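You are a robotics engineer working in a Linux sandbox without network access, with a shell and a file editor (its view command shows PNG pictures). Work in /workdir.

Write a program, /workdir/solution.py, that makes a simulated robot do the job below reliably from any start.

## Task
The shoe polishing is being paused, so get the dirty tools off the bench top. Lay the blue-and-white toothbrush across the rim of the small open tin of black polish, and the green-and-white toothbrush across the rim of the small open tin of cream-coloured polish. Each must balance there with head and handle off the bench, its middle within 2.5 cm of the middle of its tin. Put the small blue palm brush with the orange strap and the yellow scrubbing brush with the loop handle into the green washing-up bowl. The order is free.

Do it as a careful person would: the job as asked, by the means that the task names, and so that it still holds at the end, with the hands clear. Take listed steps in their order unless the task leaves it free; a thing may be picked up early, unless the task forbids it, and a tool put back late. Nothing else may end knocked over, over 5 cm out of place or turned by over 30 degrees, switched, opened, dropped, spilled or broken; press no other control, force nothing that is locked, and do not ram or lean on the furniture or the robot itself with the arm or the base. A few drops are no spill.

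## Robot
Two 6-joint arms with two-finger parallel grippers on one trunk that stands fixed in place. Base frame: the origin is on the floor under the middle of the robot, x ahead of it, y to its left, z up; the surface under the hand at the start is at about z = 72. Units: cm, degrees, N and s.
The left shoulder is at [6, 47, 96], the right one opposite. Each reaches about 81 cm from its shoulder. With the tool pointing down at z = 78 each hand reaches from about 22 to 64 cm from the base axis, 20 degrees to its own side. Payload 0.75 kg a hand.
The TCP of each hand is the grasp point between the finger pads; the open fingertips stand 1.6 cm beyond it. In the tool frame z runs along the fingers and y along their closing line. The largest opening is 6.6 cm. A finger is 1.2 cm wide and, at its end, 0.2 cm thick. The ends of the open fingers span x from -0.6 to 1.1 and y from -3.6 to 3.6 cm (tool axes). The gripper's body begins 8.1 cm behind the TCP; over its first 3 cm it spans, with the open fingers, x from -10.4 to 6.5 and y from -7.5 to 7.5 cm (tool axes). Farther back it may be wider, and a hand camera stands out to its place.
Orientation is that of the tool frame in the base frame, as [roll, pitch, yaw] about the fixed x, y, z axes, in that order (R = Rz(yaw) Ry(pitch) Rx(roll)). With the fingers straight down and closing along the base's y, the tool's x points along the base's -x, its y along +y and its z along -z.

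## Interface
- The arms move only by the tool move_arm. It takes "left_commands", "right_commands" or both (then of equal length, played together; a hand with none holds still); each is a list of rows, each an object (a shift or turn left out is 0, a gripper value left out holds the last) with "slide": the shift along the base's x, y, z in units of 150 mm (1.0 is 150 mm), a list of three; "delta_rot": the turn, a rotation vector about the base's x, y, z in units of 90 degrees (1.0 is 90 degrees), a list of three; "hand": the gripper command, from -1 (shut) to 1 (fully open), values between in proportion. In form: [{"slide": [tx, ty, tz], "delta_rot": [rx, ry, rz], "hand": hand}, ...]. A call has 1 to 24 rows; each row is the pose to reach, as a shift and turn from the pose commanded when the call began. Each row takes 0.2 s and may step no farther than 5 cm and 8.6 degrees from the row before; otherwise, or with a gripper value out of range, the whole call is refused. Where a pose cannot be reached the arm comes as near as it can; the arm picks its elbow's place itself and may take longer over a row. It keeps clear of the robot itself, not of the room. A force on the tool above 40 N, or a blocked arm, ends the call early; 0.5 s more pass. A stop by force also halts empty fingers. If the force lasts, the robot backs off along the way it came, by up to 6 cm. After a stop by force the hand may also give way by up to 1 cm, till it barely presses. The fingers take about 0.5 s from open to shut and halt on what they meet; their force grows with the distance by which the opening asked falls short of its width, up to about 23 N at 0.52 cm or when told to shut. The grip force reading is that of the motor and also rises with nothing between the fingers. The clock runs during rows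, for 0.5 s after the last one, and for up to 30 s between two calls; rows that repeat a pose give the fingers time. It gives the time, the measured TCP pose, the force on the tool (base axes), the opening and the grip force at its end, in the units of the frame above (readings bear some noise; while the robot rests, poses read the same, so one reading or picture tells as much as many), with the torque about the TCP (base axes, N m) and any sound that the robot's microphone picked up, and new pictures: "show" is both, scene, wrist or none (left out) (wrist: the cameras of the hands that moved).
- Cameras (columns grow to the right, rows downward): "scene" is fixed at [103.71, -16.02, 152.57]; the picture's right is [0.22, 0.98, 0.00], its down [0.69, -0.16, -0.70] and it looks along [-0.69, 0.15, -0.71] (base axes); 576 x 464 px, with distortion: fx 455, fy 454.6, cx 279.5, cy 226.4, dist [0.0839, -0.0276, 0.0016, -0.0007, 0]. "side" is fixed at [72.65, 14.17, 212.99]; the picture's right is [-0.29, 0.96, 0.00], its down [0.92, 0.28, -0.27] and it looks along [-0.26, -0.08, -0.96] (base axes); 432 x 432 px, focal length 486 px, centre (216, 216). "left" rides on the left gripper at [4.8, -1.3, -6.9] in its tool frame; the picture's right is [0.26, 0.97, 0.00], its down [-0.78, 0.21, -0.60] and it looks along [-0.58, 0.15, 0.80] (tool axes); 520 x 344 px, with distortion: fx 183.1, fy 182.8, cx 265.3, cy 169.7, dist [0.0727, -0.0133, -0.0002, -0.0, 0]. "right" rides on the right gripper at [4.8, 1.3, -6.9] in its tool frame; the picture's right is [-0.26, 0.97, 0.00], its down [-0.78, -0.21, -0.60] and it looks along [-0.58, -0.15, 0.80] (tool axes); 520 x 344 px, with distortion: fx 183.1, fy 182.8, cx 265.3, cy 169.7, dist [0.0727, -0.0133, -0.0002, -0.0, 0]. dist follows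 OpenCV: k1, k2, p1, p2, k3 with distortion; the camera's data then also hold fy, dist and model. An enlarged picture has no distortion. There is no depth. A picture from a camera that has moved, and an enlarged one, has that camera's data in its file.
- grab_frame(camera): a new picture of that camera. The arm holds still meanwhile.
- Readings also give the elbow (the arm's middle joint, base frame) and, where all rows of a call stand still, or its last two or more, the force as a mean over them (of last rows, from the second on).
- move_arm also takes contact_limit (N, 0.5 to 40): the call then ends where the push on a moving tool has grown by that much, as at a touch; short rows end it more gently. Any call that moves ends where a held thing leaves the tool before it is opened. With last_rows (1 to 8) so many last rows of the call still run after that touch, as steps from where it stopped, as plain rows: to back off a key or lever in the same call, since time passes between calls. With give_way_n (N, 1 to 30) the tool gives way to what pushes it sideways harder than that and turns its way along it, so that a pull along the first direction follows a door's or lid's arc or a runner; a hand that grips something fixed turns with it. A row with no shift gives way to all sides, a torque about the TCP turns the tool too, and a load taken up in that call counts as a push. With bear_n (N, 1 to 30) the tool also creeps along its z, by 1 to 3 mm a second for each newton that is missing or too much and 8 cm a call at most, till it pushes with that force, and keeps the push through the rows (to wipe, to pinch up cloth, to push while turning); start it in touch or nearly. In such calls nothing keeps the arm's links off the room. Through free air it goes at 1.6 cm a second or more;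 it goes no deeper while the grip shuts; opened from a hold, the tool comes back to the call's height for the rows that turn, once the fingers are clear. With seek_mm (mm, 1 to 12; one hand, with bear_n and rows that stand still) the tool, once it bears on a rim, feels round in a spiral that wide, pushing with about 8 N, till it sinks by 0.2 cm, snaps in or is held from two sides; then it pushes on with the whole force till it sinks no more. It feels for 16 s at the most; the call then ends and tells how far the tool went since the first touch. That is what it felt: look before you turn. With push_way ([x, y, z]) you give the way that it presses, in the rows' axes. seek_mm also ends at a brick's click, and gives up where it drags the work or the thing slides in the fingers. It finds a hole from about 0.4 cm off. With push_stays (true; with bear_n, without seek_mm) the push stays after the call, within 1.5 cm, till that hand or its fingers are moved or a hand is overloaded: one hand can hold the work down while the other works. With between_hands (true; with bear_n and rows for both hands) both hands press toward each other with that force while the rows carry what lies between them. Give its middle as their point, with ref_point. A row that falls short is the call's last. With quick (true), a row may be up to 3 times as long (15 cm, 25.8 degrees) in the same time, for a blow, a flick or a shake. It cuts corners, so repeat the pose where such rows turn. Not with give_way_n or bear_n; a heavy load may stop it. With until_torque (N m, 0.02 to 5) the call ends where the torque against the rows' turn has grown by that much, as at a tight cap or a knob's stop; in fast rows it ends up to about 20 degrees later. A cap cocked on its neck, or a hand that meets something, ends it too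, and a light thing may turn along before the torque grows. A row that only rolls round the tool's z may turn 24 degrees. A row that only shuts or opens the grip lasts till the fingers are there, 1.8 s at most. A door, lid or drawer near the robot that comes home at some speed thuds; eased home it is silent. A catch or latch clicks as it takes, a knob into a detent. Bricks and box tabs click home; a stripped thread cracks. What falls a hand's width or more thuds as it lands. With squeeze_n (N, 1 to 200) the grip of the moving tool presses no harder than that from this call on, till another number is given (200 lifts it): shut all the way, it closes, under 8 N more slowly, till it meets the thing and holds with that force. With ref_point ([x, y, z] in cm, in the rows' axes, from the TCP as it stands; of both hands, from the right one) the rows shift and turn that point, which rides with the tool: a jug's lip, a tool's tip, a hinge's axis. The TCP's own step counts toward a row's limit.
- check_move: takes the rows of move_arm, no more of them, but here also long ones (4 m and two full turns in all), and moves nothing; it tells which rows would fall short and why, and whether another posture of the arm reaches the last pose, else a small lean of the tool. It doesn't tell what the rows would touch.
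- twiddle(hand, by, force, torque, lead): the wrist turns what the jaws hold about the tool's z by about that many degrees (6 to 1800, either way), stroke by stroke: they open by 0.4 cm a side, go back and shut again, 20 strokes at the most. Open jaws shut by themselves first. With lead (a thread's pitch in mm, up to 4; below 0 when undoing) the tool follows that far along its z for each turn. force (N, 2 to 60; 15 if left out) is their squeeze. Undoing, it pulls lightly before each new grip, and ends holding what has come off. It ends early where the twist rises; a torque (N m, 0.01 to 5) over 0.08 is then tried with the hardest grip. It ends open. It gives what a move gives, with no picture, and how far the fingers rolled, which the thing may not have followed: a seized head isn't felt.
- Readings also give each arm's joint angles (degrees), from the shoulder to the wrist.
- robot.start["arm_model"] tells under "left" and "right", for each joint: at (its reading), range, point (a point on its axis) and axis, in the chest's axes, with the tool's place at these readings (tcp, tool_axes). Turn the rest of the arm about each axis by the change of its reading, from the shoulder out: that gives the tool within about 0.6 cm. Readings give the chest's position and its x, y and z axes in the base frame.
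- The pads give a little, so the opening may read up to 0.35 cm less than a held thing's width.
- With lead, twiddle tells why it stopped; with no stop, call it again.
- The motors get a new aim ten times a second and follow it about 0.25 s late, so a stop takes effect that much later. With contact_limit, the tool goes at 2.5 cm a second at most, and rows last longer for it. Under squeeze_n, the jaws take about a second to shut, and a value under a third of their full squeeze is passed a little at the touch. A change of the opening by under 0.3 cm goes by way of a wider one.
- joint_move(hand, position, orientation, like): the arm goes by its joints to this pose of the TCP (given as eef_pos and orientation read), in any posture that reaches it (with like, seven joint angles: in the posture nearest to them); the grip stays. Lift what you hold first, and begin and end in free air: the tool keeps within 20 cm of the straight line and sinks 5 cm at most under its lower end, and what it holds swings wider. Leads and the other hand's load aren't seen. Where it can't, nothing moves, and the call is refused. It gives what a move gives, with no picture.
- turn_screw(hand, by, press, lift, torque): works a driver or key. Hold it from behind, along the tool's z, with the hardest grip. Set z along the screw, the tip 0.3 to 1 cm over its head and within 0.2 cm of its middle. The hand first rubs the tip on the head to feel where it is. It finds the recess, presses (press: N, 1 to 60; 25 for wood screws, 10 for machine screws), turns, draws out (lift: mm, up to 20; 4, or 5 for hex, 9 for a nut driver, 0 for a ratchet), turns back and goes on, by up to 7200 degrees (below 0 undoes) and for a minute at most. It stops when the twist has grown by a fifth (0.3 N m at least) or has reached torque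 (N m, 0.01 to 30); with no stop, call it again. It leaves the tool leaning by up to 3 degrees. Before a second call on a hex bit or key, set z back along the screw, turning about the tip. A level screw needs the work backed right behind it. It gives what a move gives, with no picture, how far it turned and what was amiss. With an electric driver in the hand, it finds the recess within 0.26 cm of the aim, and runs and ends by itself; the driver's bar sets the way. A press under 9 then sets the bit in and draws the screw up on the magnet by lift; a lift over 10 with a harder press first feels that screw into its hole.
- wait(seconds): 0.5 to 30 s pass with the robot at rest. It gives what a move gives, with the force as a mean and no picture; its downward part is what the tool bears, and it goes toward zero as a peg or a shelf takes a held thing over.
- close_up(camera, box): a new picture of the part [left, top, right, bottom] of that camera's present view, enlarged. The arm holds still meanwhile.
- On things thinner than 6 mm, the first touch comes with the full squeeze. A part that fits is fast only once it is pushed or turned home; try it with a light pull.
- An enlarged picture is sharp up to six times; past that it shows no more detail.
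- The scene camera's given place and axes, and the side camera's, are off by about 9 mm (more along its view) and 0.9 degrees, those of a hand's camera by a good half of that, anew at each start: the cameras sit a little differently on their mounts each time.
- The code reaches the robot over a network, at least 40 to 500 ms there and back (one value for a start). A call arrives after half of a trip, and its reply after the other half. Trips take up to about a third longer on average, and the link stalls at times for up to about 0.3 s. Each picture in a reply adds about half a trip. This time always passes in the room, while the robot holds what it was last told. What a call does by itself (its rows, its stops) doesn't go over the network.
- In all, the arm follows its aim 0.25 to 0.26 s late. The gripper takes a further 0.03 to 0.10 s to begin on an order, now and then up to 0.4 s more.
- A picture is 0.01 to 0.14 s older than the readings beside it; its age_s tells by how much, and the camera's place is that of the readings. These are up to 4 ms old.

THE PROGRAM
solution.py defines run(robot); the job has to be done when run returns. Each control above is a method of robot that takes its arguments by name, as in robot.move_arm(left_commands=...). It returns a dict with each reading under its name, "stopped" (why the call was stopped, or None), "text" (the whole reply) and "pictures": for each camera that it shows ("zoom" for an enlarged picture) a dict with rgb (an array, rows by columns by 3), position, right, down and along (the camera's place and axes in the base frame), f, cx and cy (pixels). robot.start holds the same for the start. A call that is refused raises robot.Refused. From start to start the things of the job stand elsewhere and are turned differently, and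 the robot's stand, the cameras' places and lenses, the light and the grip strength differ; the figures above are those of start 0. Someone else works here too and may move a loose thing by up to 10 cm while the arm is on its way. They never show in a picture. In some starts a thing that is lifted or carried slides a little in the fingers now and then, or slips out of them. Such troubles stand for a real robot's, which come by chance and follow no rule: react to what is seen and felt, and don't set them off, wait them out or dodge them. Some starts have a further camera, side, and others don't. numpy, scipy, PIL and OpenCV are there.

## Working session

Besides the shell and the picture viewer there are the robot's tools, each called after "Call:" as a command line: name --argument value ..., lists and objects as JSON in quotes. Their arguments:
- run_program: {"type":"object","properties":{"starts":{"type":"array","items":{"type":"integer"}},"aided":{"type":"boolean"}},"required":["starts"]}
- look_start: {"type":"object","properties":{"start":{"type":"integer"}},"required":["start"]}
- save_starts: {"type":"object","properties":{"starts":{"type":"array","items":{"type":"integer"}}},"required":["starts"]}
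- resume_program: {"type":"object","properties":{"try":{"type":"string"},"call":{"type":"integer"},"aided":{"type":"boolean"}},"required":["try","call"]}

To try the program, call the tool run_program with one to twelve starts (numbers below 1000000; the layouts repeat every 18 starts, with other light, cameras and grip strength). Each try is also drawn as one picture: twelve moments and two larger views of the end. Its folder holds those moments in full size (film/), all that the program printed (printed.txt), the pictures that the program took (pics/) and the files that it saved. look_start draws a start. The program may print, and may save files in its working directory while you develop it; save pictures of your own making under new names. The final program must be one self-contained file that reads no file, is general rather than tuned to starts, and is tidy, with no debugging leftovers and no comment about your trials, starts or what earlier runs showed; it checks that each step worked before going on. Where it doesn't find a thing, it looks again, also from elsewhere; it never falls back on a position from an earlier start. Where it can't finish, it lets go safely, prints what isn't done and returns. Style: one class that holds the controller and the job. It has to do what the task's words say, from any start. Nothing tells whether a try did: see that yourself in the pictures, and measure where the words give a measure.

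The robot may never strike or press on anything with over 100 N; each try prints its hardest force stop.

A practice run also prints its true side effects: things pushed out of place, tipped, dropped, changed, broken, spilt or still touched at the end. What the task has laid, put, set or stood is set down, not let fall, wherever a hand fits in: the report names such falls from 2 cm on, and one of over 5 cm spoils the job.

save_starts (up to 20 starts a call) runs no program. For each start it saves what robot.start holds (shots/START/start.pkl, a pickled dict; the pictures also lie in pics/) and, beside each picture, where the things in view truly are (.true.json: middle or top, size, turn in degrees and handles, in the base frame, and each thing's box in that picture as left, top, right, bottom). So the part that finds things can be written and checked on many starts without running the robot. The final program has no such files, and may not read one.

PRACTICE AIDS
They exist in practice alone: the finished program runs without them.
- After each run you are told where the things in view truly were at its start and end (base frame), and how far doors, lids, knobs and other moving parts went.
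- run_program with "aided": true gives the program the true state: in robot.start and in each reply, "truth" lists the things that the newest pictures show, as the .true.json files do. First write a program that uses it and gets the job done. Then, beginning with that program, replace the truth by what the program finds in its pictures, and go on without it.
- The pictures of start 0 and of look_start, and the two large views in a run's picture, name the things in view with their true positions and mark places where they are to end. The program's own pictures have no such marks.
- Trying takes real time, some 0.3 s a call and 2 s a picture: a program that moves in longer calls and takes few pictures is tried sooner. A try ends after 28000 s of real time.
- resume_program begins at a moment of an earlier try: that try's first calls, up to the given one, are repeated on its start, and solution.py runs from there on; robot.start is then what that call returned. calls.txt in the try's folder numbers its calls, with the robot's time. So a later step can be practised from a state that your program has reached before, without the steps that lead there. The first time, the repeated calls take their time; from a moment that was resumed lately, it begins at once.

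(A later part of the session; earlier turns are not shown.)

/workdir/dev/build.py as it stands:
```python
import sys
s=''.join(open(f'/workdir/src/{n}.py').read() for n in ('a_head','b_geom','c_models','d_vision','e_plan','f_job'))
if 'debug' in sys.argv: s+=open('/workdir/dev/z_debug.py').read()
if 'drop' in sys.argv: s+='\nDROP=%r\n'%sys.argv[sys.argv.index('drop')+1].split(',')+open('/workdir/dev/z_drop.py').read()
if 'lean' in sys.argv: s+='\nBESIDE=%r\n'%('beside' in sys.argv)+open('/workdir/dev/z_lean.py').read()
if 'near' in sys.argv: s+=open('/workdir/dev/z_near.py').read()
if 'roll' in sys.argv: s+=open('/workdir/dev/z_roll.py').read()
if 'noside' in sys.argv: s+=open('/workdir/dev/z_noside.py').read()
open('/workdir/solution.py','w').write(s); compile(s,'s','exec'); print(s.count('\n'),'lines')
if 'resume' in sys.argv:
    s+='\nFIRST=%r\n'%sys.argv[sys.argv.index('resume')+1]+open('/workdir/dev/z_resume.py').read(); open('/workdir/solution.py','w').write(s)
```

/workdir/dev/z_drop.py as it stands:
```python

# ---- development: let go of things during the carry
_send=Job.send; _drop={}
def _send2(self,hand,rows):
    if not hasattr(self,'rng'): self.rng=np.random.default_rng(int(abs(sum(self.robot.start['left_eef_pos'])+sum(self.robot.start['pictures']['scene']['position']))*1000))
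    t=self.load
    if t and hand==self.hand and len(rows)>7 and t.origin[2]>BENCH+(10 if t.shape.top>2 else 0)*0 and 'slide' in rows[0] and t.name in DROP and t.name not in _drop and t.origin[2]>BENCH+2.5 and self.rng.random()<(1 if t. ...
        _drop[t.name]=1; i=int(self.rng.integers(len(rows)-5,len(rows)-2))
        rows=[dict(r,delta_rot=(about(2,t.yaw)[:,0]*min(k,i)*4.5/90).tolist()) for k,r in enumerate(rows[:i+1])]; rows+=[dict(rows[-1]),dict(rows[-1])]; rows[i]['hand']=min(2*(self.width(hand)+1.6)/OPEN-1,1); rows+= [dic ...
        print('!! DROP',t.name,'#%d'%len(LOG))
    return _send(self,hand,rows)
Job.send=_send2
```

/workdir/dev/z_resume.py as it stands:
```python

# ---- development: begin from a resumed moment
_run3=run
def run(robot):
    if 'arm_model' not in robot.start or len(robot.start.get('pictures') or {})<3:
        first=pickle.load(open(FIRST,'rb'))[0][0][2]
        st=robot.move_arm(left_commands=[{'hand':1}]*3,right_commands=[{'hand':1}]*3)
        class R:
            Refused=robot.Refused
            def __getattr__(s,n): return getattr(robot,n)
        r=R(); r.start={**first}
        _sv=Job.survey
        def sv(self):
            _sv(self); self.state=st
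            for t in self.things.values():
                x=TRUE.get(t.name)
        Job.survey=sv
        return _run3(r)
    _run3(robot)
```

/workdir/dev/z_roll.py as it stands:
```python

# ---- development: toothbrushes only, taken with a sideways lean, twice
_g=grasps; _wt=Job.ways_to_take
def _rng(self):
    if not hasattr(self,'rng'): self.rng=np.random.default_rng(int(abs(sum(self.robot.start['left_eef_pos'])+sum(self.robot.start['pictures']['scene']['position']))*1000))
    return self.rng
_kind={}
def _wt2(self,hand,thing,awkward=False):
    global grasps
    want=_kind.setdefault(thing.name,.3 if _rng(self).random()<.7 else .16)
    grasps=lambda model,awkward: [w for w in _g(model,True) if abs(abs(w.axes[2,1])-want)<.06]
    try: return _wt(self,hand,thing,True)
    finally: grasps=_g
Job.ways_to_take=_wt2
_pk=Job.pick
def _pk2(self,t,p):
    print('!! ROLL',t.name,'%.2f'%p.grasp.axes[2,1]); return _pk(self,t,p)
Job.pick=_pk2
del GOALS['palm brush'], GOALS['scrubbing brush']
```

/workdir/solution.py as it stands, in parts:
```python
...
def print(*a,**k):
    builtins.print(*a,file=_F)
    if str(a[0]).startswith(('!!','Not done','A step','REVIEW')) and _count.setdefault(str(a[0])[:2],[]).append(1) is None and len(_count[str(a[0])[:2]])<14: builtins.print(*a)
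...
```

```bash
cd /workdir && python3 dev/build.py debug lean noside
```

```text
1564 lines
```

Call:
run_program --starts '[8,9,10,11,12,13,14,15]' --aided true

```text
start 8: the program ran to its end; ended at 241 s after 148 calls; force stops 0; side effects: none; picture: runs/029_start8/film.png
truly, at the start (base frame, cm): toothbrush middle [36.9, 43.8, 72.8], turned -90.0 degrees; tin of black polish middle [52.6, 36.2, 73.0], turned -59.0 degrees; toothbrush middle [40.7, -37.1, 72.8], turned -90.0 degrees; tin of clear polish middle [49.0, -20.8, 73.0], turned -65.0 degrees; blue palm brush middle [27.9, 35.2, 73.4], turned 151.0 degrees; washing up bowl middle [36.8, 5.5, 79.5], turned -179.0 degrees; scrubbing brush middle [31.6, -36.4, 76.2], turned -91.0 degrees
truly, at the end (base frame, cm): toothbrush middle [52.5, 35.5, 74.8], turned -50.0 degrees; tin of black polish middle [52.6, 36.0, 73.0], turned -62.0 degrees; toothbrush middle [49.7, -21.3, 74.8], turned -30.0 degrees; tin of clear polish middle [48.7, -21.1, 73.0], turned -65.0 degrees; blue palm brush middle [27.9, 35.2, 73.4], turned 151.0 degrees; washing up bowl middle [36.8, 5.5, 79.5], turned -179.0 degrees; scrubbing brush middle [31.6, -36.4, 76.2], turned -91.0 degrees; shoe cleaner spray trigger middle [55.9, -43.1, 90.0], turned to -0.0 degrees (shut 0.0, open 20.0); shoe cleaner spray middle [57.0, -46.0, 83.2], turned -70.0 degrees; sponge middle [60.0, -35.0, 73.6]
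truly, parts that move: shoe cleaner spray trigger turns from 0 (shut) to 20 (open) degrees: -0 at the start, -0 to -0 on the way, -0 at the end
!! #9 pick  the blue toothbrush has moved
!! OFF blue toothbrush 2.7 -1.3 #31
!! #36 place lost blue toothbrush
!! OFF green toothbrush 6.0 1.4 #105
!! #110 place lost green toothbrush
REVIEW []

start 9: the program ran to its end; ended at 239 s after 149 calls; force stops 0; side effects: none; picture: runs/029_start9/film.png
truly, at the start (base frame, cm): toothbrush middle [45.1, 39.1, 72.8], turned -90.0 degrees; tin of black polish middle [52.0, 32.4, 73.0], turned 114.0 degrees; toothbrush middle [45.2, -28.7, 72.8], turned -90.0 degrees; tin of clear polish middle [62.4, -22.4, 73.0], turned 163.0 degrees; blue palm brush middle [36.8, 33.3, 73.4], turned 20.0 degrees; washing up bowl middle [38.2, 3.2, 79.5], turned -168.0 degrees; scrubbing brush middle [32.2, -23.1, 76.2], turned 168.0 degrees; bamboo lacing stick middle [62.0, 17.5, 72.2], turned 65.0 degrees
truly, at the end (base frame, cm): toothbrush middle [52.4, 32.2, 74.8], turned -68.0 degrees; tin of black polish middle [52.0, 32.3, 73.0], turned 113.0 degrees; toothbrush middle [61.2, -22.8, 74.8], turned -120.0 degrees; tin of clear polish middle [62.4, -22.4, 73.0], turned 163.0 degrees; blue palm brush middle [36.8, 33.3, 73.4], turned 20.0 degrees; washing up bowl middle [38.2, 3.2, 79.5], turned -168.0 degrees; scrubbing brush middle [32.2, -23.1, 76.2], turned 168.0 degrees; shoe cleaner spray trigger middle [55.9, -48.1, 90.0], turned to -0.0 degrees (shut 0.0, open 20.0); shoe cleaner spray middle [57.0, -51.0, 83.2], turned -70.0 degrees; sponge middle [60.0, -40.0, 73.6]
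truly, parts that move: shoe cleaner spray trigger turns from 0 (shut) to 20 (open) degrees: -0 at the start, -0 to -0 on the way, -0 at the end
!! OFF blue toothbrush 8.7 0.4 #27
!! #32 place lost blue toothbrush
!! OFF green toothbrush 8.3 2.6 #87
!! #92 place lost green toothbrush
REVIEW []

start 10: the program ran to its end; ended at 260 s after 148 calls; force stops 0; side effects: none; picture: runs/029_start10/film.png
truly, at the start (base frame, cm): toothbrush middle [38.8, 35.0, 72.8], turned -90.0 degrees; tin of black polish middle [52.1, 21.1, 73.0], turned -49.0 degrees; toothbrush middle [50.7, -40.7, 72.8], turned -90.0 degrees; tin of clear polish middle [61.6, -22.5, 73.0], turned 26.0 degrees; blue palm brush middle [29.0, 31.4, 73.4], turned 171.0 degrees; washing up bowl middle [38.4, -0.1, 79.5], turned 178.0 degrees; scrubbing brush middle [44.0, -34.7, 76.2], turned -99.0 degrees
truly, at the end (base frame, cm): toothbrush middle [51.3, 21.0, 74.8], turned -109.0 degrees; tin of black polish middle [51.9, 21.1, 73.0], turned -49.0 degrees; toothbrush middle [62.3, -21.7, 74.8], turned -8.0 degrees; tin of clear polish middle [61.0, -22.0, 73.0], turned 22.0 degrees; blue palm brush middle [29.0, 31.4, 73.4], turned 171.0 degrees; washing up bowl middle [38.4, -0.1, 79.5], turned 178.0 degrees; scrubbing brush middle [44.0, -34.7, 76.2], turned -99.0 degrees; shoe cleaner spray trigger middle [55.9, -53.1, 90.0], turned to -0.0 degrees (shut 0.0, open 20.0); shoe cleaner spray middle [57.0, -56.0, 83.2], turned -70.0 degrees; sponge middle [60.0, -45.0, 73.6]
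truly, parts that move: shoe cleaner spray trigger turns from 0 (shut) to 20 (open) degrees: -0 at the start, -0 to -0 on the way, -0 at the end
!! OFF blue toothbrush -5.1 -2.9 #24
!! #29 place lost blue toothbrush
!! OFF green toothbrush 8.0 -2.3 #100
!! #105 place lost green toothbrush
REVIEW []

start 11: the program ran to its end; ended at 220 s after 144 calls; force stops 0; side effects: none; picture: runs/029_start11/film.png
truly, at the start (base frame, cm): toothbrush middle [44.3, 29.3, 72.8], turned -90.0 degrees; tin of black polish middle [57.4, 34.7, 73.0], turned -51.0 degrees; toothbrush middle [43.4, -39.3, 72.8], turned -90.0 degrees; tin of clear polish middle [57.4, -35.0, 73.0], turned 178.0 degrees; blue palm brush middle [31.0, 31.7, 73.4], turned -50.0 degrees; washing up bowl middle [45.6, -4.1, 79.5], turned 96.0 degrees; scrubbing brush middle [31.4, -47.7, 76.2], turned -96.0 degrees
truly, at the end (base frame, cm): toothbrush middle [57.9, 34.6, 74.8], turned -58.0 degrees; tin of black polish middle [57.9, 35.3, 73.0], turned -53.0 degrees; toothbrush middle [56.1, -34.5, 74.8], turned 167.0 degrees; tin of clear polish middle [56.4, -34.8, 73.0], turned -176.0 degrees; blue palm brush middle [31.0, 31.7, 73.4], turned -50.0 degrees; washing up bowl middle [45.6, -4.1, 79.5], turned 96.0 degrees; scrubbing brush middle [31.4, -47.7, 76.2], turned -96.0 degrees; shoe cleaner spray trigger middle [61.0, -53.1, 90.0], turned to -0.0 degrees (shut 0.0, open 20.0); shoe cleaner spray middle [62.0, -56.0, 83.2], turned -70.0 degrees
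truly, parts that move: shoe cleaner spray trigger turns from 0 (shut) to 20 (open) degrees: -0 at the start, -0 to -0 on the way, -0 at the end
!! OFF blue toothbrush 5.2 2.5 #27
!! #32 place lost blue toothbrush
!! #39 pick  the blue toothbrush has moved
!! OFF green toothbrush -2.9 -0.8 #93
!! #98 place lost green toothbrush
!! #105 pick lost green toothbrush
REVIEW []

start 12: the program ran to its end; ended at 211 s after 110 calls; force stops 1, the hardest at 40 N; side effects: none; picture: runs/029_start12/film.png
truly, at the start (base frame, cm): toothbrush middle [40.7, 38.9, 72.8], turned -90.0 degrees; tin of black polish middle [49.0, 31.2, 73.0], turned -99.0 degrees; toothbrush middle [45.2, -25.1, 72.8], turned -90.0 degrees; tin of clear polish middle [58.4, -14.8, 73.0], turned -6.0 degrees; blue palm brush middle [30.3, 36.8, 73.4], turned 59.0 degrees; washing up bowl middle [36.7, 3.9, 79.5], turned 95.0 degrees; scrubbing brush middle [28.8, -38.2, 76.2], turned 179.0 degrees
truly, at the end (base frame, cm): toothbrush middle [49.3, 31.0, 74.8], turned -59.0 degrees; tin of black polish middle [48.8, 31.3, 73.0], turned -99.0 degrees; toothbrush middle [57.1, -14.6, 74.8], turned -170.0 degrees; tin of clear polish middle [58.1, -15.0, 73.0], turned -5.0 degrees; blue palm brush middle [30.3, 36.8, 73.4], turned 59.0 degrees; washing up bowl middle [36.7, 3.9, 79.5], turned 95.0 degrees; scrubbing brush middle [28.8, -38.2, 76.2], turned 179.0 degrees; shoe cleaner spray trigger middle [50.9, -43.1, 90.0], turned to -0.0 degrees (shut 0.0, open 20.0); shoe cleaner spray middle [52.0, -46.0, 83.2], turned -70.0 degrees; sponge middle [55.0, -35.0, 73.6]
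truly, parts that move: shoe cleaner spray trigger turns from 0 (shut) to 20 (open) degrees: -0 at the start, -0 to -0 on the way, -0 at the end
!! OFF blue toothbrush 7.1 1.6 #25
!! #30 place lost blue toothbrush
!! OFF green toothbrush -8.5 -0.7 #82
!! #83 send  stopped in row 2 (right hand): the force on the tool passed its limit at 40 N (the readings are from after the stop); the commanded pose is now the measured one
REVIEW []

start 13: the program ran to its end; ended at 228 s after 158 calls; force stops 0; side effects: none; picture: runs/029_start13/film.png
truly, at the start (base frame, cm): toothbrush middle [46.6, 43.5, 72.8], turned -90.0 degrees; tin of black polish middle [56.8, 36.9, 73.0], turned -128.0 degrees; toothbrush middle [45.7, -28.7, 72.8], turned -90.0 degrees; tin of clear polish middle [60.9, -22.1, 73.0], turned 171.0 degrees; blue palm brush middle [31.1, 29.6, 73.4], turned 81.0 degrees; washing up bowl middle [43.1, 3.2, 79.5], turned -15.0 degrees; scrubbing brush middle [33.6, -33.8, 76.2], turned 137.0 degrees; shoe cleaner spray trigger middle [61.0, -43.1, 90.0], turned to -0.0 degrees (shut 0.0, open 20.0)
truly, at the end (base frame, cm): toothbrush middle [56.0, 36.6, 74.8], turned -118.0 degrees; tin of black polish middle [56.7, 37.0, 73.0], turned -127.0 degrees; toothbrush middle [59.7, -22.5, 74.8], turned -163.0 degrees; tin of clear polish middle [60.4, -22.3, 73.0], turned 171.0 degrees; blue palm brush middle [31.1, 29.6, 73.4], turned 81.0 degrees; washing up bowl middle [43.1, 3.2, 79.5], turned -15.0 degrees; scrubbing brush middle [33.6, -33.8, 76.2], turned 137.0 degrees; shoe cleaner spray trigger middle [61.0, -43.1, 90.0], turned to -0.0 degrees (shut 0.0, open 20.0); shoe cleaner spray middle [62.0, -46.0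, 83.2], turned -70.0 degrees
truly, parts that move: shoe cleaner spray trigger turns from 0 (shut) to 20 (open) degrees: -0 at the start, -0 to -0 on the way, -0 at the end
!! OFF blue toothbrush -5.9 -2.3 #27
!! #32 place lost blue toothbrush
!! OFF green toothbrush -8.3 -0.7 #92
!! #97 place lost green toothbrush
!! #108 pick lost green toothbrush
REVIEW []

start 14: the program ran to its end; ended at 213 s after 144 calls; force stops 0; side effects: none; picture: runs/029_start14/film.png
truly, at the start (base frame, cm): toothbrush middle [46.7, 35.2, 72.8], turned -90.0 degrees; tin of black polish middle [54.5, 40.7, 73.0], turned 146.0 degrees; toothbrush middle [51.3, -30.9, 72.8], turned -90.0 degrees; tin of clear polish middle [65.8, -20.4, 73.0], turned -128.0 degrees; blue palm brush middle [34.4, 24.4, 73.4], turned 102.0 degrees; washing up bowl middle [39.7, -1.0, 79.5], turned -178.0 degrees; scrubbing brush middle [38.8, -31.9, 76.2], turned -50.0 degrees
truly, at the end (base frame, cm): toothbrush middle [53.8, 40.3, 74.8], turned -119.0 degrees; tin of black polish middle [54.3, 40.7, 73.0], turned 146.0 degrees; toothbrush middle [66.1, -20.0, 74.8], turned 0.0 degrees; tin of clear polish middle [65.6, -20.3, 73.0], turned -128.0 degrees; blue palm brush middle [34.4, 24.4, 73.4], turned 102.0 degrees; washing up bowl middle [39.7, -1.0, 79.5], turned -178.0 degrees; scrubbing brush middle [38.8, -31.9, 76.2], turned -50.0 degrees; shoe cleaner spray trigger middle [61.0, -48.1, 90.0], turned to -0.0 degrees (shut 0.0, open 20.0); shoe cleaner spray middle [62.0, -51.0, 83.2], turned -70.0 degrees
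truly, parts that move: shoe cleaner spray trigger turns from 0 (shut) to 20 (open) degrees: -0 at the start, -0 to -0 on the way, -0 at the end
!! OFF blue toothbrush -8.8 -2.6 #26
!! #31 place lost blue toothbrush
!! OFF green toothbrush -7.7 3.0 #92
!! #97 place lost green toothbrush
REVIEW []

start 15: the program ran to its end; ended at 203 s after 133 calls; force stops 0; side effects: none; picture: runs/029_start15/film.png
truly, at the start (base frame, cm): toothbrush middle [46.2, 42.6, 72.8], turned -90.0 degrees; tin of black polish middle [53.9, 34.8, 73.0], turned -11.0 degrees; toothbrush middle [45.4, -43.3, 72.8], turned -90.0 degrees; tin of clear polish middle [57.8, -25.5, 73.0], turned 95.0 degrees; blue palm brush middle [38.1, 37.6, 73.4], turned -153.0 degrees; washing up bowl middle [34.5, 3.2, 79.5], turned 96.0 degrees; scrubbing brush middle [29.9, -32.5, 76.2], turned 129.0 degrees; bamboo lacing stick middle [62.0, 17.5, 72.2], turned 65.0 degrees
truly, at the end (base frame, cm): toothbrush middle [54.0, 34.1, 74.8], turned -119.0 degrees; tin of black polish middle [54.3, 34.7, 73.0], turned -12.0 degrees; toothbrush middle [58.1, -25.1, 74.8], turned -3.0 degrees; tin of clear polish middle [56.9, -24.1, 73.0], turned 95.0 degrees; blue palm brush middle [38.1, 37.6, 73.4], turned -153.0 degrees; washing up bowl middle [34.5, 3.2, 79.5], turned 96.0 degrees; scrubbing brush middle [29.9, -32.5, 76.2], turned 129.0 degrees; shoe cleaner spray trigger middle [55.9, -48.1, 90.0], turned to -0.0 degrees (shut 0.0, open 20.0); shoe cleaner spray middle [57.0, -51.0, 83.2], turned -70.0 degrees; sponge middle [60.0, -40.0, 73.6]
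truly, parts that move: shoe cleaner spray trigger turns from 0 (shut) to 20 (open) degrees: -0 at the start, -0 to -0 on the way, -0 at the end
!! OFF blue toothbrush -6.7 -2.5 #26
!! #31 place lost blue toothbrush
!! OFF green toothbrush 2.1 -1.7 #87
!! #92 place lost green toothbrush
REVIEW []
```

```bash
cd /workdir && grep -n "#8[1-3] " runs/029_start12/dbg.txt | cut -c1-140; cp -r src src_bak7; python3 dev/build.py; awk 'length>118{print FILENAME": "FNR": "length}' src/*.py; python3 -m pyflakes solution.py 2>&1 | head; python3 - <<'E'
import ast,re
s=open('/workdir/solution.py').read(); t=ast.parse(s)
names=[n.name for n in ast.walk(t) if isinstance(n,(ast.FunctionDef,ast.ClassDef))]+[x.id for n in t.body if isinstance(n,ast.Assign) for g in n.targets for x in ast.walk(g) if isinstance(x,ast.Name)]
print('unused:',[n for n in names if len(re.findall(r'\b'+n+r'\b',s))<2])
for f in ast.walk(t):
    if isinstance(f,ast.FunctionDef):
        st={x.id for x in ast.walk(f) if isinstance(x,ast.Name) and isinstance(x.ctx,ast.Store)}|{a.arg for a in f.args.args}
        ld={x.id for x in ast.walk(f) if isinstance(x,ast.Name) and isinstance(x.ctx,ast.Load)}
        if st-ld-{'_','self'}: print(f.name,st-ld-{'_','self'})
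print('no doc:',[f.name for f in ast.walk(t) if isinstance(f,ast.FunctionDef) and not ast.get_docstring(f) and f.end_lineno-f.lineno>5])
for k in ('light','dark','neutral','green','very green','blue','very blue','orange','yellow','cream','bottle','pale','warm','black','bench'): print(k,s.count('"%s"'%k),end='; ')
E
```

```text
115:  #81 load right at [ 57.89 -14.85  78.8 ] w 1.3 err [ 0.39 -0.05] 1 tilt 9 z [78.5, 80.8]
116:  #81 seen right cream tin [ 58.57 -14.62  72.  ] 0 q0.90 v0.72 c1.00  err [0.14 0.12] 0 tilt 0 z [72.0, 74.0] [-1.17  1.28 -0.37 -0.09 
119:      #82 t167.1 r n5 d[ 8.39  1.99 -0.79] ->[62.63, -13.08, 81.3] F[-32.8, -20.4, 3.5] w1.27 
120:      #83 t168.4 r n5 d[ 4.9   1.09 -4.58] ->[62.94, -12.94, 82.39] F[-18.8, -10.8, 0.7] w1.27 stopped in row 2 (right hand): the force 
121:!! #83 send  stopped in row 2 (right hand): the force on the tool passed its limit at 40 N (the readings are from after the stop); the c
1457 lines
src/c_models.py: 86: 121
src/c_models.py: 90: 119
src/d_vision.py: 260: 121
python3.13: No module named pyflakes
unused: ['__init__']
no doc: ['shape', 'toothbrush', 'palm_brush', 'scrubbing_brush', '__init__', 'fuse', 'view_of', 'send', 'pick', 'place', 'run']
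light 5; dark 2; neutral 3; green 5; very green 2; blue 6; very blue 2; orange 5; yellow 9; cream 4; bottle 3; pale 2; warm 2; black 2; bench 2; 
```

```bash
cd /workdir && ls && wc -l src/* solution.py && awk 'length>118 {print FILENAME": "FNR": "length}' src/*.py
```

```text
dev
pics
runs
shots
solution.py
src
src_bak4
src_bak5
src_bak6
src_bak7
start0
    17 src/a_head.py
    65 src/b_geom.py
   113 src/c_models.py
   276 src/d_vision.py
   116 src/e_plan.py
   870 src/f_job.py
  1457 solution.py
  2914 total
src/c_models.py: 86: 121
src/c_models.py: 90: 119
src/d_vision.py: 260: 121
```

```bash
cd /workdir && cat src/a_head.py src/b_geom.py src/c_models.py
```

```text
"""Clears a shoe-polishing bench: two brushes into the bowl, two toothbrushes onto their tins.

Things are found by matching the outlines of simple 3D shapes to colour contrast. A Kalman
filter keeps their places together with the errors of the cameras and of the arms' readings.
Grasp and set-down poses are chosen together, for reach and for clearance. Units: cm, degrees.
"""
from types import SimpleNamespace

import cv2
import numpy as np
from scipy.spatial.transform import Rotation

BENCH = 72.0            # height of the bench top
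STAND = 18.3, 83.8      # the robot keeps its hands ahead of this x or above this z
UP = np.array([0.0, 0.0, 1.0])
SIDE = {"left": 1, "right": -1}


# ------------------------------------------------------------------ geometry

def unit(v):
    return v / np.maximum(np.linalg.norm(v, axis=-1, keepdims=True), 1e-9)


def wrap(angle, period=360.0):
    return (angle + period / 2) % period - period / 2


def rotation(vector):
    """Matrix (or matrices) of a rotation vector in degrees."""
    return Rotation.from_rotvec(vector, degrees=True).as_matrix()


def rotvec(matrix):
    return Rotation.from_matrix(matrix).as_rotvec(degrees=True)


def about(axis, angle):
    """Rotation about the x (0), y (1) or z (2) axis by an angle or by each of several."""
    return rotation(np.multiply.outer(angle, np.eye(3)[axis]))


def heading(vector):
    return np.degrees(np.arctan2(vector[..., 1], vector[..., 0]))


def apply(axes, points):
    """Each of several rotations applied to one point or to each of several."""
    return axes @ points if points.ndim == 1 else points @ np.swapaxes(axes, -1, -2)


def grid(*axes):
    return np.stack(np.meshgrid(*axes, indexing="ij"), -1).reshape(-1, len(axes))


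def span(half, step):
    n = int(half / step + 1e-6)
    return np.arange(-n, n + 1) * step


def ramp(x, low, high):
    return np.clip((x - low) / (high - low), 0, 1)


def rounded_box(half_x, half_y, radius, z):
    """Outline of a level rectangle with round corners."""
    a = np.radians(np.arange(7.5, 360, 15))
    c, s = np.cos(a), np.sin(a)
    return np.c_[np.sign(c) * (half_x - radius) + radius * c,
                 np.sign(s) * (half_y - radius) + radius * s, np.full(len(a), z)]


def rod(*sections):
    """Convex body along x from its elliptic sections (x, half width, z, half height)."""
    a = np.radians(np.arange(0, 360, 30))
    return np.vstack([np.c_[np.full(len(a), x), w * np.cos(a), z + h * np.sin(a)]
                      for x, w, z, h in sections])


def mirrored(*points):
    return np.array([(x, s * y, z) for x, y, z in points for s in (1, -1)], float)


# ------------------------------------------------------------------ the things
# A shape's origin is the middle of its foot, and x runs along it.
#   parts   convex bodies, each with the colour features in which it stands out
#   spot    a point that is sure to have its main colour
#   level   the height at which its outline mostly runs
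#   period  the turn after which it looks the same (0: it is round)
#   step    the step of the search
#   depth   how far from the outline colours are compared
#   slabs   its bulk, as upright prisms (half length, half width, corner radius, height)
#   grip    where the pads meet it, how far the fingertips go past that, the opening, its width
#           and how far along it the grip may be shifted
#   marks   points, with the colour that a true match has there
#   rim     points on a bright line
#   least   the lowest edge quality and colour share of a match that is believed in a new place
#   doubt   how far off a good match may be
#   pitch   how steeply it leans on something, with one end on the bench
#   lift    how far that raises its middle

def shape(parts, spot, colour, level, period, step, depth, slabs, grip=None, marks=None, rim=None,
          least=(.67, .55), doubt=.12, pitch=0, lift=0):
    if marks is None:
        marks = [(core(parts[0][0]), colour)] if colour else []
    return SimpleNamespace(parts=parts, spot=np.array(spot, float), colour=colour, level=level,
                           period=period, step=step, depth=depth, slabs=slabs, grip=grip, marks=marks,
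                           rim=rim, least=least, doubt=doubt, pitch=pitch, lift=lift,
                           top=max(slab[3] for slab in slabs))


def core(body):
    return np.vstack([body.mean(0) + k * (body - body.mean(0)) for k in (.3, .55, .8)])


def grip(point, past, opening, width, slack):
    return SimpleNamespace(point=np.array(point, float), past=past, opening=opening, width=width, slack=slack)


def toothbrush(colour, pitch=0):
    lift = 9.5 * np.sin(np.radians(abs(pitch)))
    handle, butt, neck, head, ends, spot, held = (np.array(points) @ about(1, pitch).T + lift * UP for points in (
        rod((-6.9, .66, .45, .45), (-4.5, .73, .45, .45), (-2, .65, .45, .42), (0, .5, .42, .35)),
        rod((-9.5, .2, .45, .15), (-9, .58, .45, .4), (-6.9, .66, .45, .45)),
        rod((0, .5, .42, .35), (5.8, .35, .35, .25)),
        rod((5.4, .35, .35, .25), (6.3, .62, .6, .55), (9.4, .55, .6, .55)),
        grid([-8.6, -8, 2, 4, 6, 7, 8], [0], [.5]), (-3.5, 0, .5), (-1.6, 0, .45)))
    parts = [(handle, (colour,))] + [(part, ("light",)) for part in (butt, neck, head)]
    return shape(parts, spot, colour, level=.5 + lift, period=360, step=.4, depth=.55,
                 slabs=[(9.5, .7, .6, 1.3 + 2 * lift)], grip=grip(held, 1.0 if pitch else .45, 3.8, 1.25, 2.5),
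                 marks=[(core(handle), colour), (ends, "pale")], least=(.58, .6), pitch=pitch, lift=lift)


def tin(colour, kinds, levels, rim=None):
    body = np.vstack([rounded_box(3.65, 3.65, 3.65, z) for z in levels])
    return shape([(body, kinds)], spot=(0, 0, 1.9), colour=colour, level=np.mean(levels), period=0, step=.5, depth=.9,
                 slabs=[(3.7, 3.7, 3.7, 2)], rim=rim)


def palm_brush():
    back = np.vstack([rounded_box(3.8, 2.2, 1.5, 1.15), rounded_box(4.1, 2.45, 1.7, 1.8),
                      rounded_box(3.7, 2.1, 1.5, 2.45), rounded_box(2.6, 1.3, 1.2, 2.8)])
    ends = grid([-3, -2, 2, 3], span(1.4, .7), [2.4])
    strap = np.array([(0, y, 2.85 - .12 * y * y) for y in span(1.6, .53)])
    return shape([(back, ("very blue", "orange"))], spot=(2, 0, 2), colour="blue", level=2, period=180, step=.6,
                 depth=.9, slabs=[(4.1, 2.5, 1.5, 2.9)], grip=grip((0, 0, 1.8), 1.35, 6.6, 4.85, 1.5),
                 marks=[(ends, "blue"), (strap, "warm")], least=(.72, .75))


def scrubbing_brush(upright=True):
    plate = mirrored(*[(x, y, z) for z in (2.6, 3.5) for x, y in
                       ((-8.1, 1.9), (-7.5, 2.5), (4.3, 3.15), (5.7, 2.7), (8.1, .4))])
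    loop = np.vstack([rod((-7.6, .6, 5, 1.5), (-6.8, 1.3, 5.5, 2), (5.2, 1.3, 5.4, 2), (6.4, .6, 4.6, 1.1)),
                      rod((-5.4, 1.35, 7.5, .9), (3.6, 1.35, 7.5, .9))])
    if upright:
        return shape([(plate, ("yellow",)), (loop, ("yellow",))], spot=(-1, 0, 7.5), colour="yellow", level=5,
                     period=360, step=.8, depth=.9, slabs=[(8.15, 3.15, 2.2, 3.6), (7.2, 1.35, 1.2, 8.4)],
                     grip=grip((-.5, 0, 7.5), 2.0, 6.6, 2.6, 3), least=(.67, .79), doubt=.2)
    block = np.vstack([rounded_box(7.8, 2.9, 2.4, 3.5), rounded_box(7.3, 2.7, 2.4, .2)])
    block, loop, bar = ((points - 4.2 * UP) @ about(0, 106).T + 2.6 * UP
                        for points in (block, loop + [.6, 0, 0], grid(span(4.5, 1), [0], [7.4])))
    return shape([(block, ("yellow", "light")), (loop, ("yellow", "light"))], spot=bar.mean(0), colour="yellow",
                 level=3, period=360, step=.8, depth=.9, slabs=[(8.15, 4.4, 2, 6.2)],
                 grip=grip((0, 1.85, 5), 1.4, 6.6, 3.4, 3), marks=[(bar, "yellow")], least=(.67, .88), doubt=.3)


def spray_bottle():
    body = np.vstack([rounded_box(4.2, 2.5, 2.3, .5), rounded_box(4.5, 2.6, 2.4, 8.5), rounded_box(1.4, 1.4, 1.4, 14.5)])
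    cap = np.vstack([rounded_box(1.6, 1.6, 1.6, z) for z in (15, 16.6)])
    return shape([(body, ("green",)), (cap, ("orange",))], spot=(0, 0, 11), colour="bottle", level=8, period=180,
                 step=.8, depth=1.0, slabs=[(6.5, 6.5, 6.5, 22.5)],
                 marks=[(core(body), "bottle"), (grid([0], [0], [15.4, 16.2]), "orange")], least=(.55, .55), doubt=1.2)


BOWL_RIM = np.vstack([rounded_box(16.9, 12.9, 8, 14), rounded_box(16.5, 12.5, 7.6, 14.7)])
BOWL_FOOT = rounded_box(13, 9, 6, 0)
BOWL_MOUTH = rounded_box(15.2, 11.15, 6.2, 14.7)
BOWL_FLOOR = .5

SHAPES = {
    "bowl": shape([(BOWL_RIM, ("very green",))], spot=(0, 0, 14.5), colour=None, level=14.5, period=180, step=1.2,
                  depth=1.5, slabs=[(17, 13, 8, 15)], least=(.55, .55), doubt=.35),
    "spray bottle": spray_bottle(),
    "scrubbing brush": scrubbing_brush(),
    "palm brush": palm_brush(),
    "blue toothbrush": toothbrush("blue"),
    "green toothbrush": toothbrush("green"),
    "black tin": tin("black", ("neutral", "dark"), (.1, 1.95), rim=about(2, np.arange(0, 360, 6)) @ [3.6, 0, 2]),
    "cream tin": tin("cream", ("cream",), (1.95,)),
}
FALLEN = {"scrubbing brush": [scrubbing_brush(upright=False)],
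          "blue toothbrush": [toothbrush("blue", pitch) for pitch in (-11, 11)],
          "green toothbrush": [toothbrush("green", pitch) for pitch in (-11, 11)]}
GOALS = {"palm brush": "bowl", "scrubbing brush": "bowl",
         "blue toothbrush": "black tin", "green toothbrush": "cream tin"}
```

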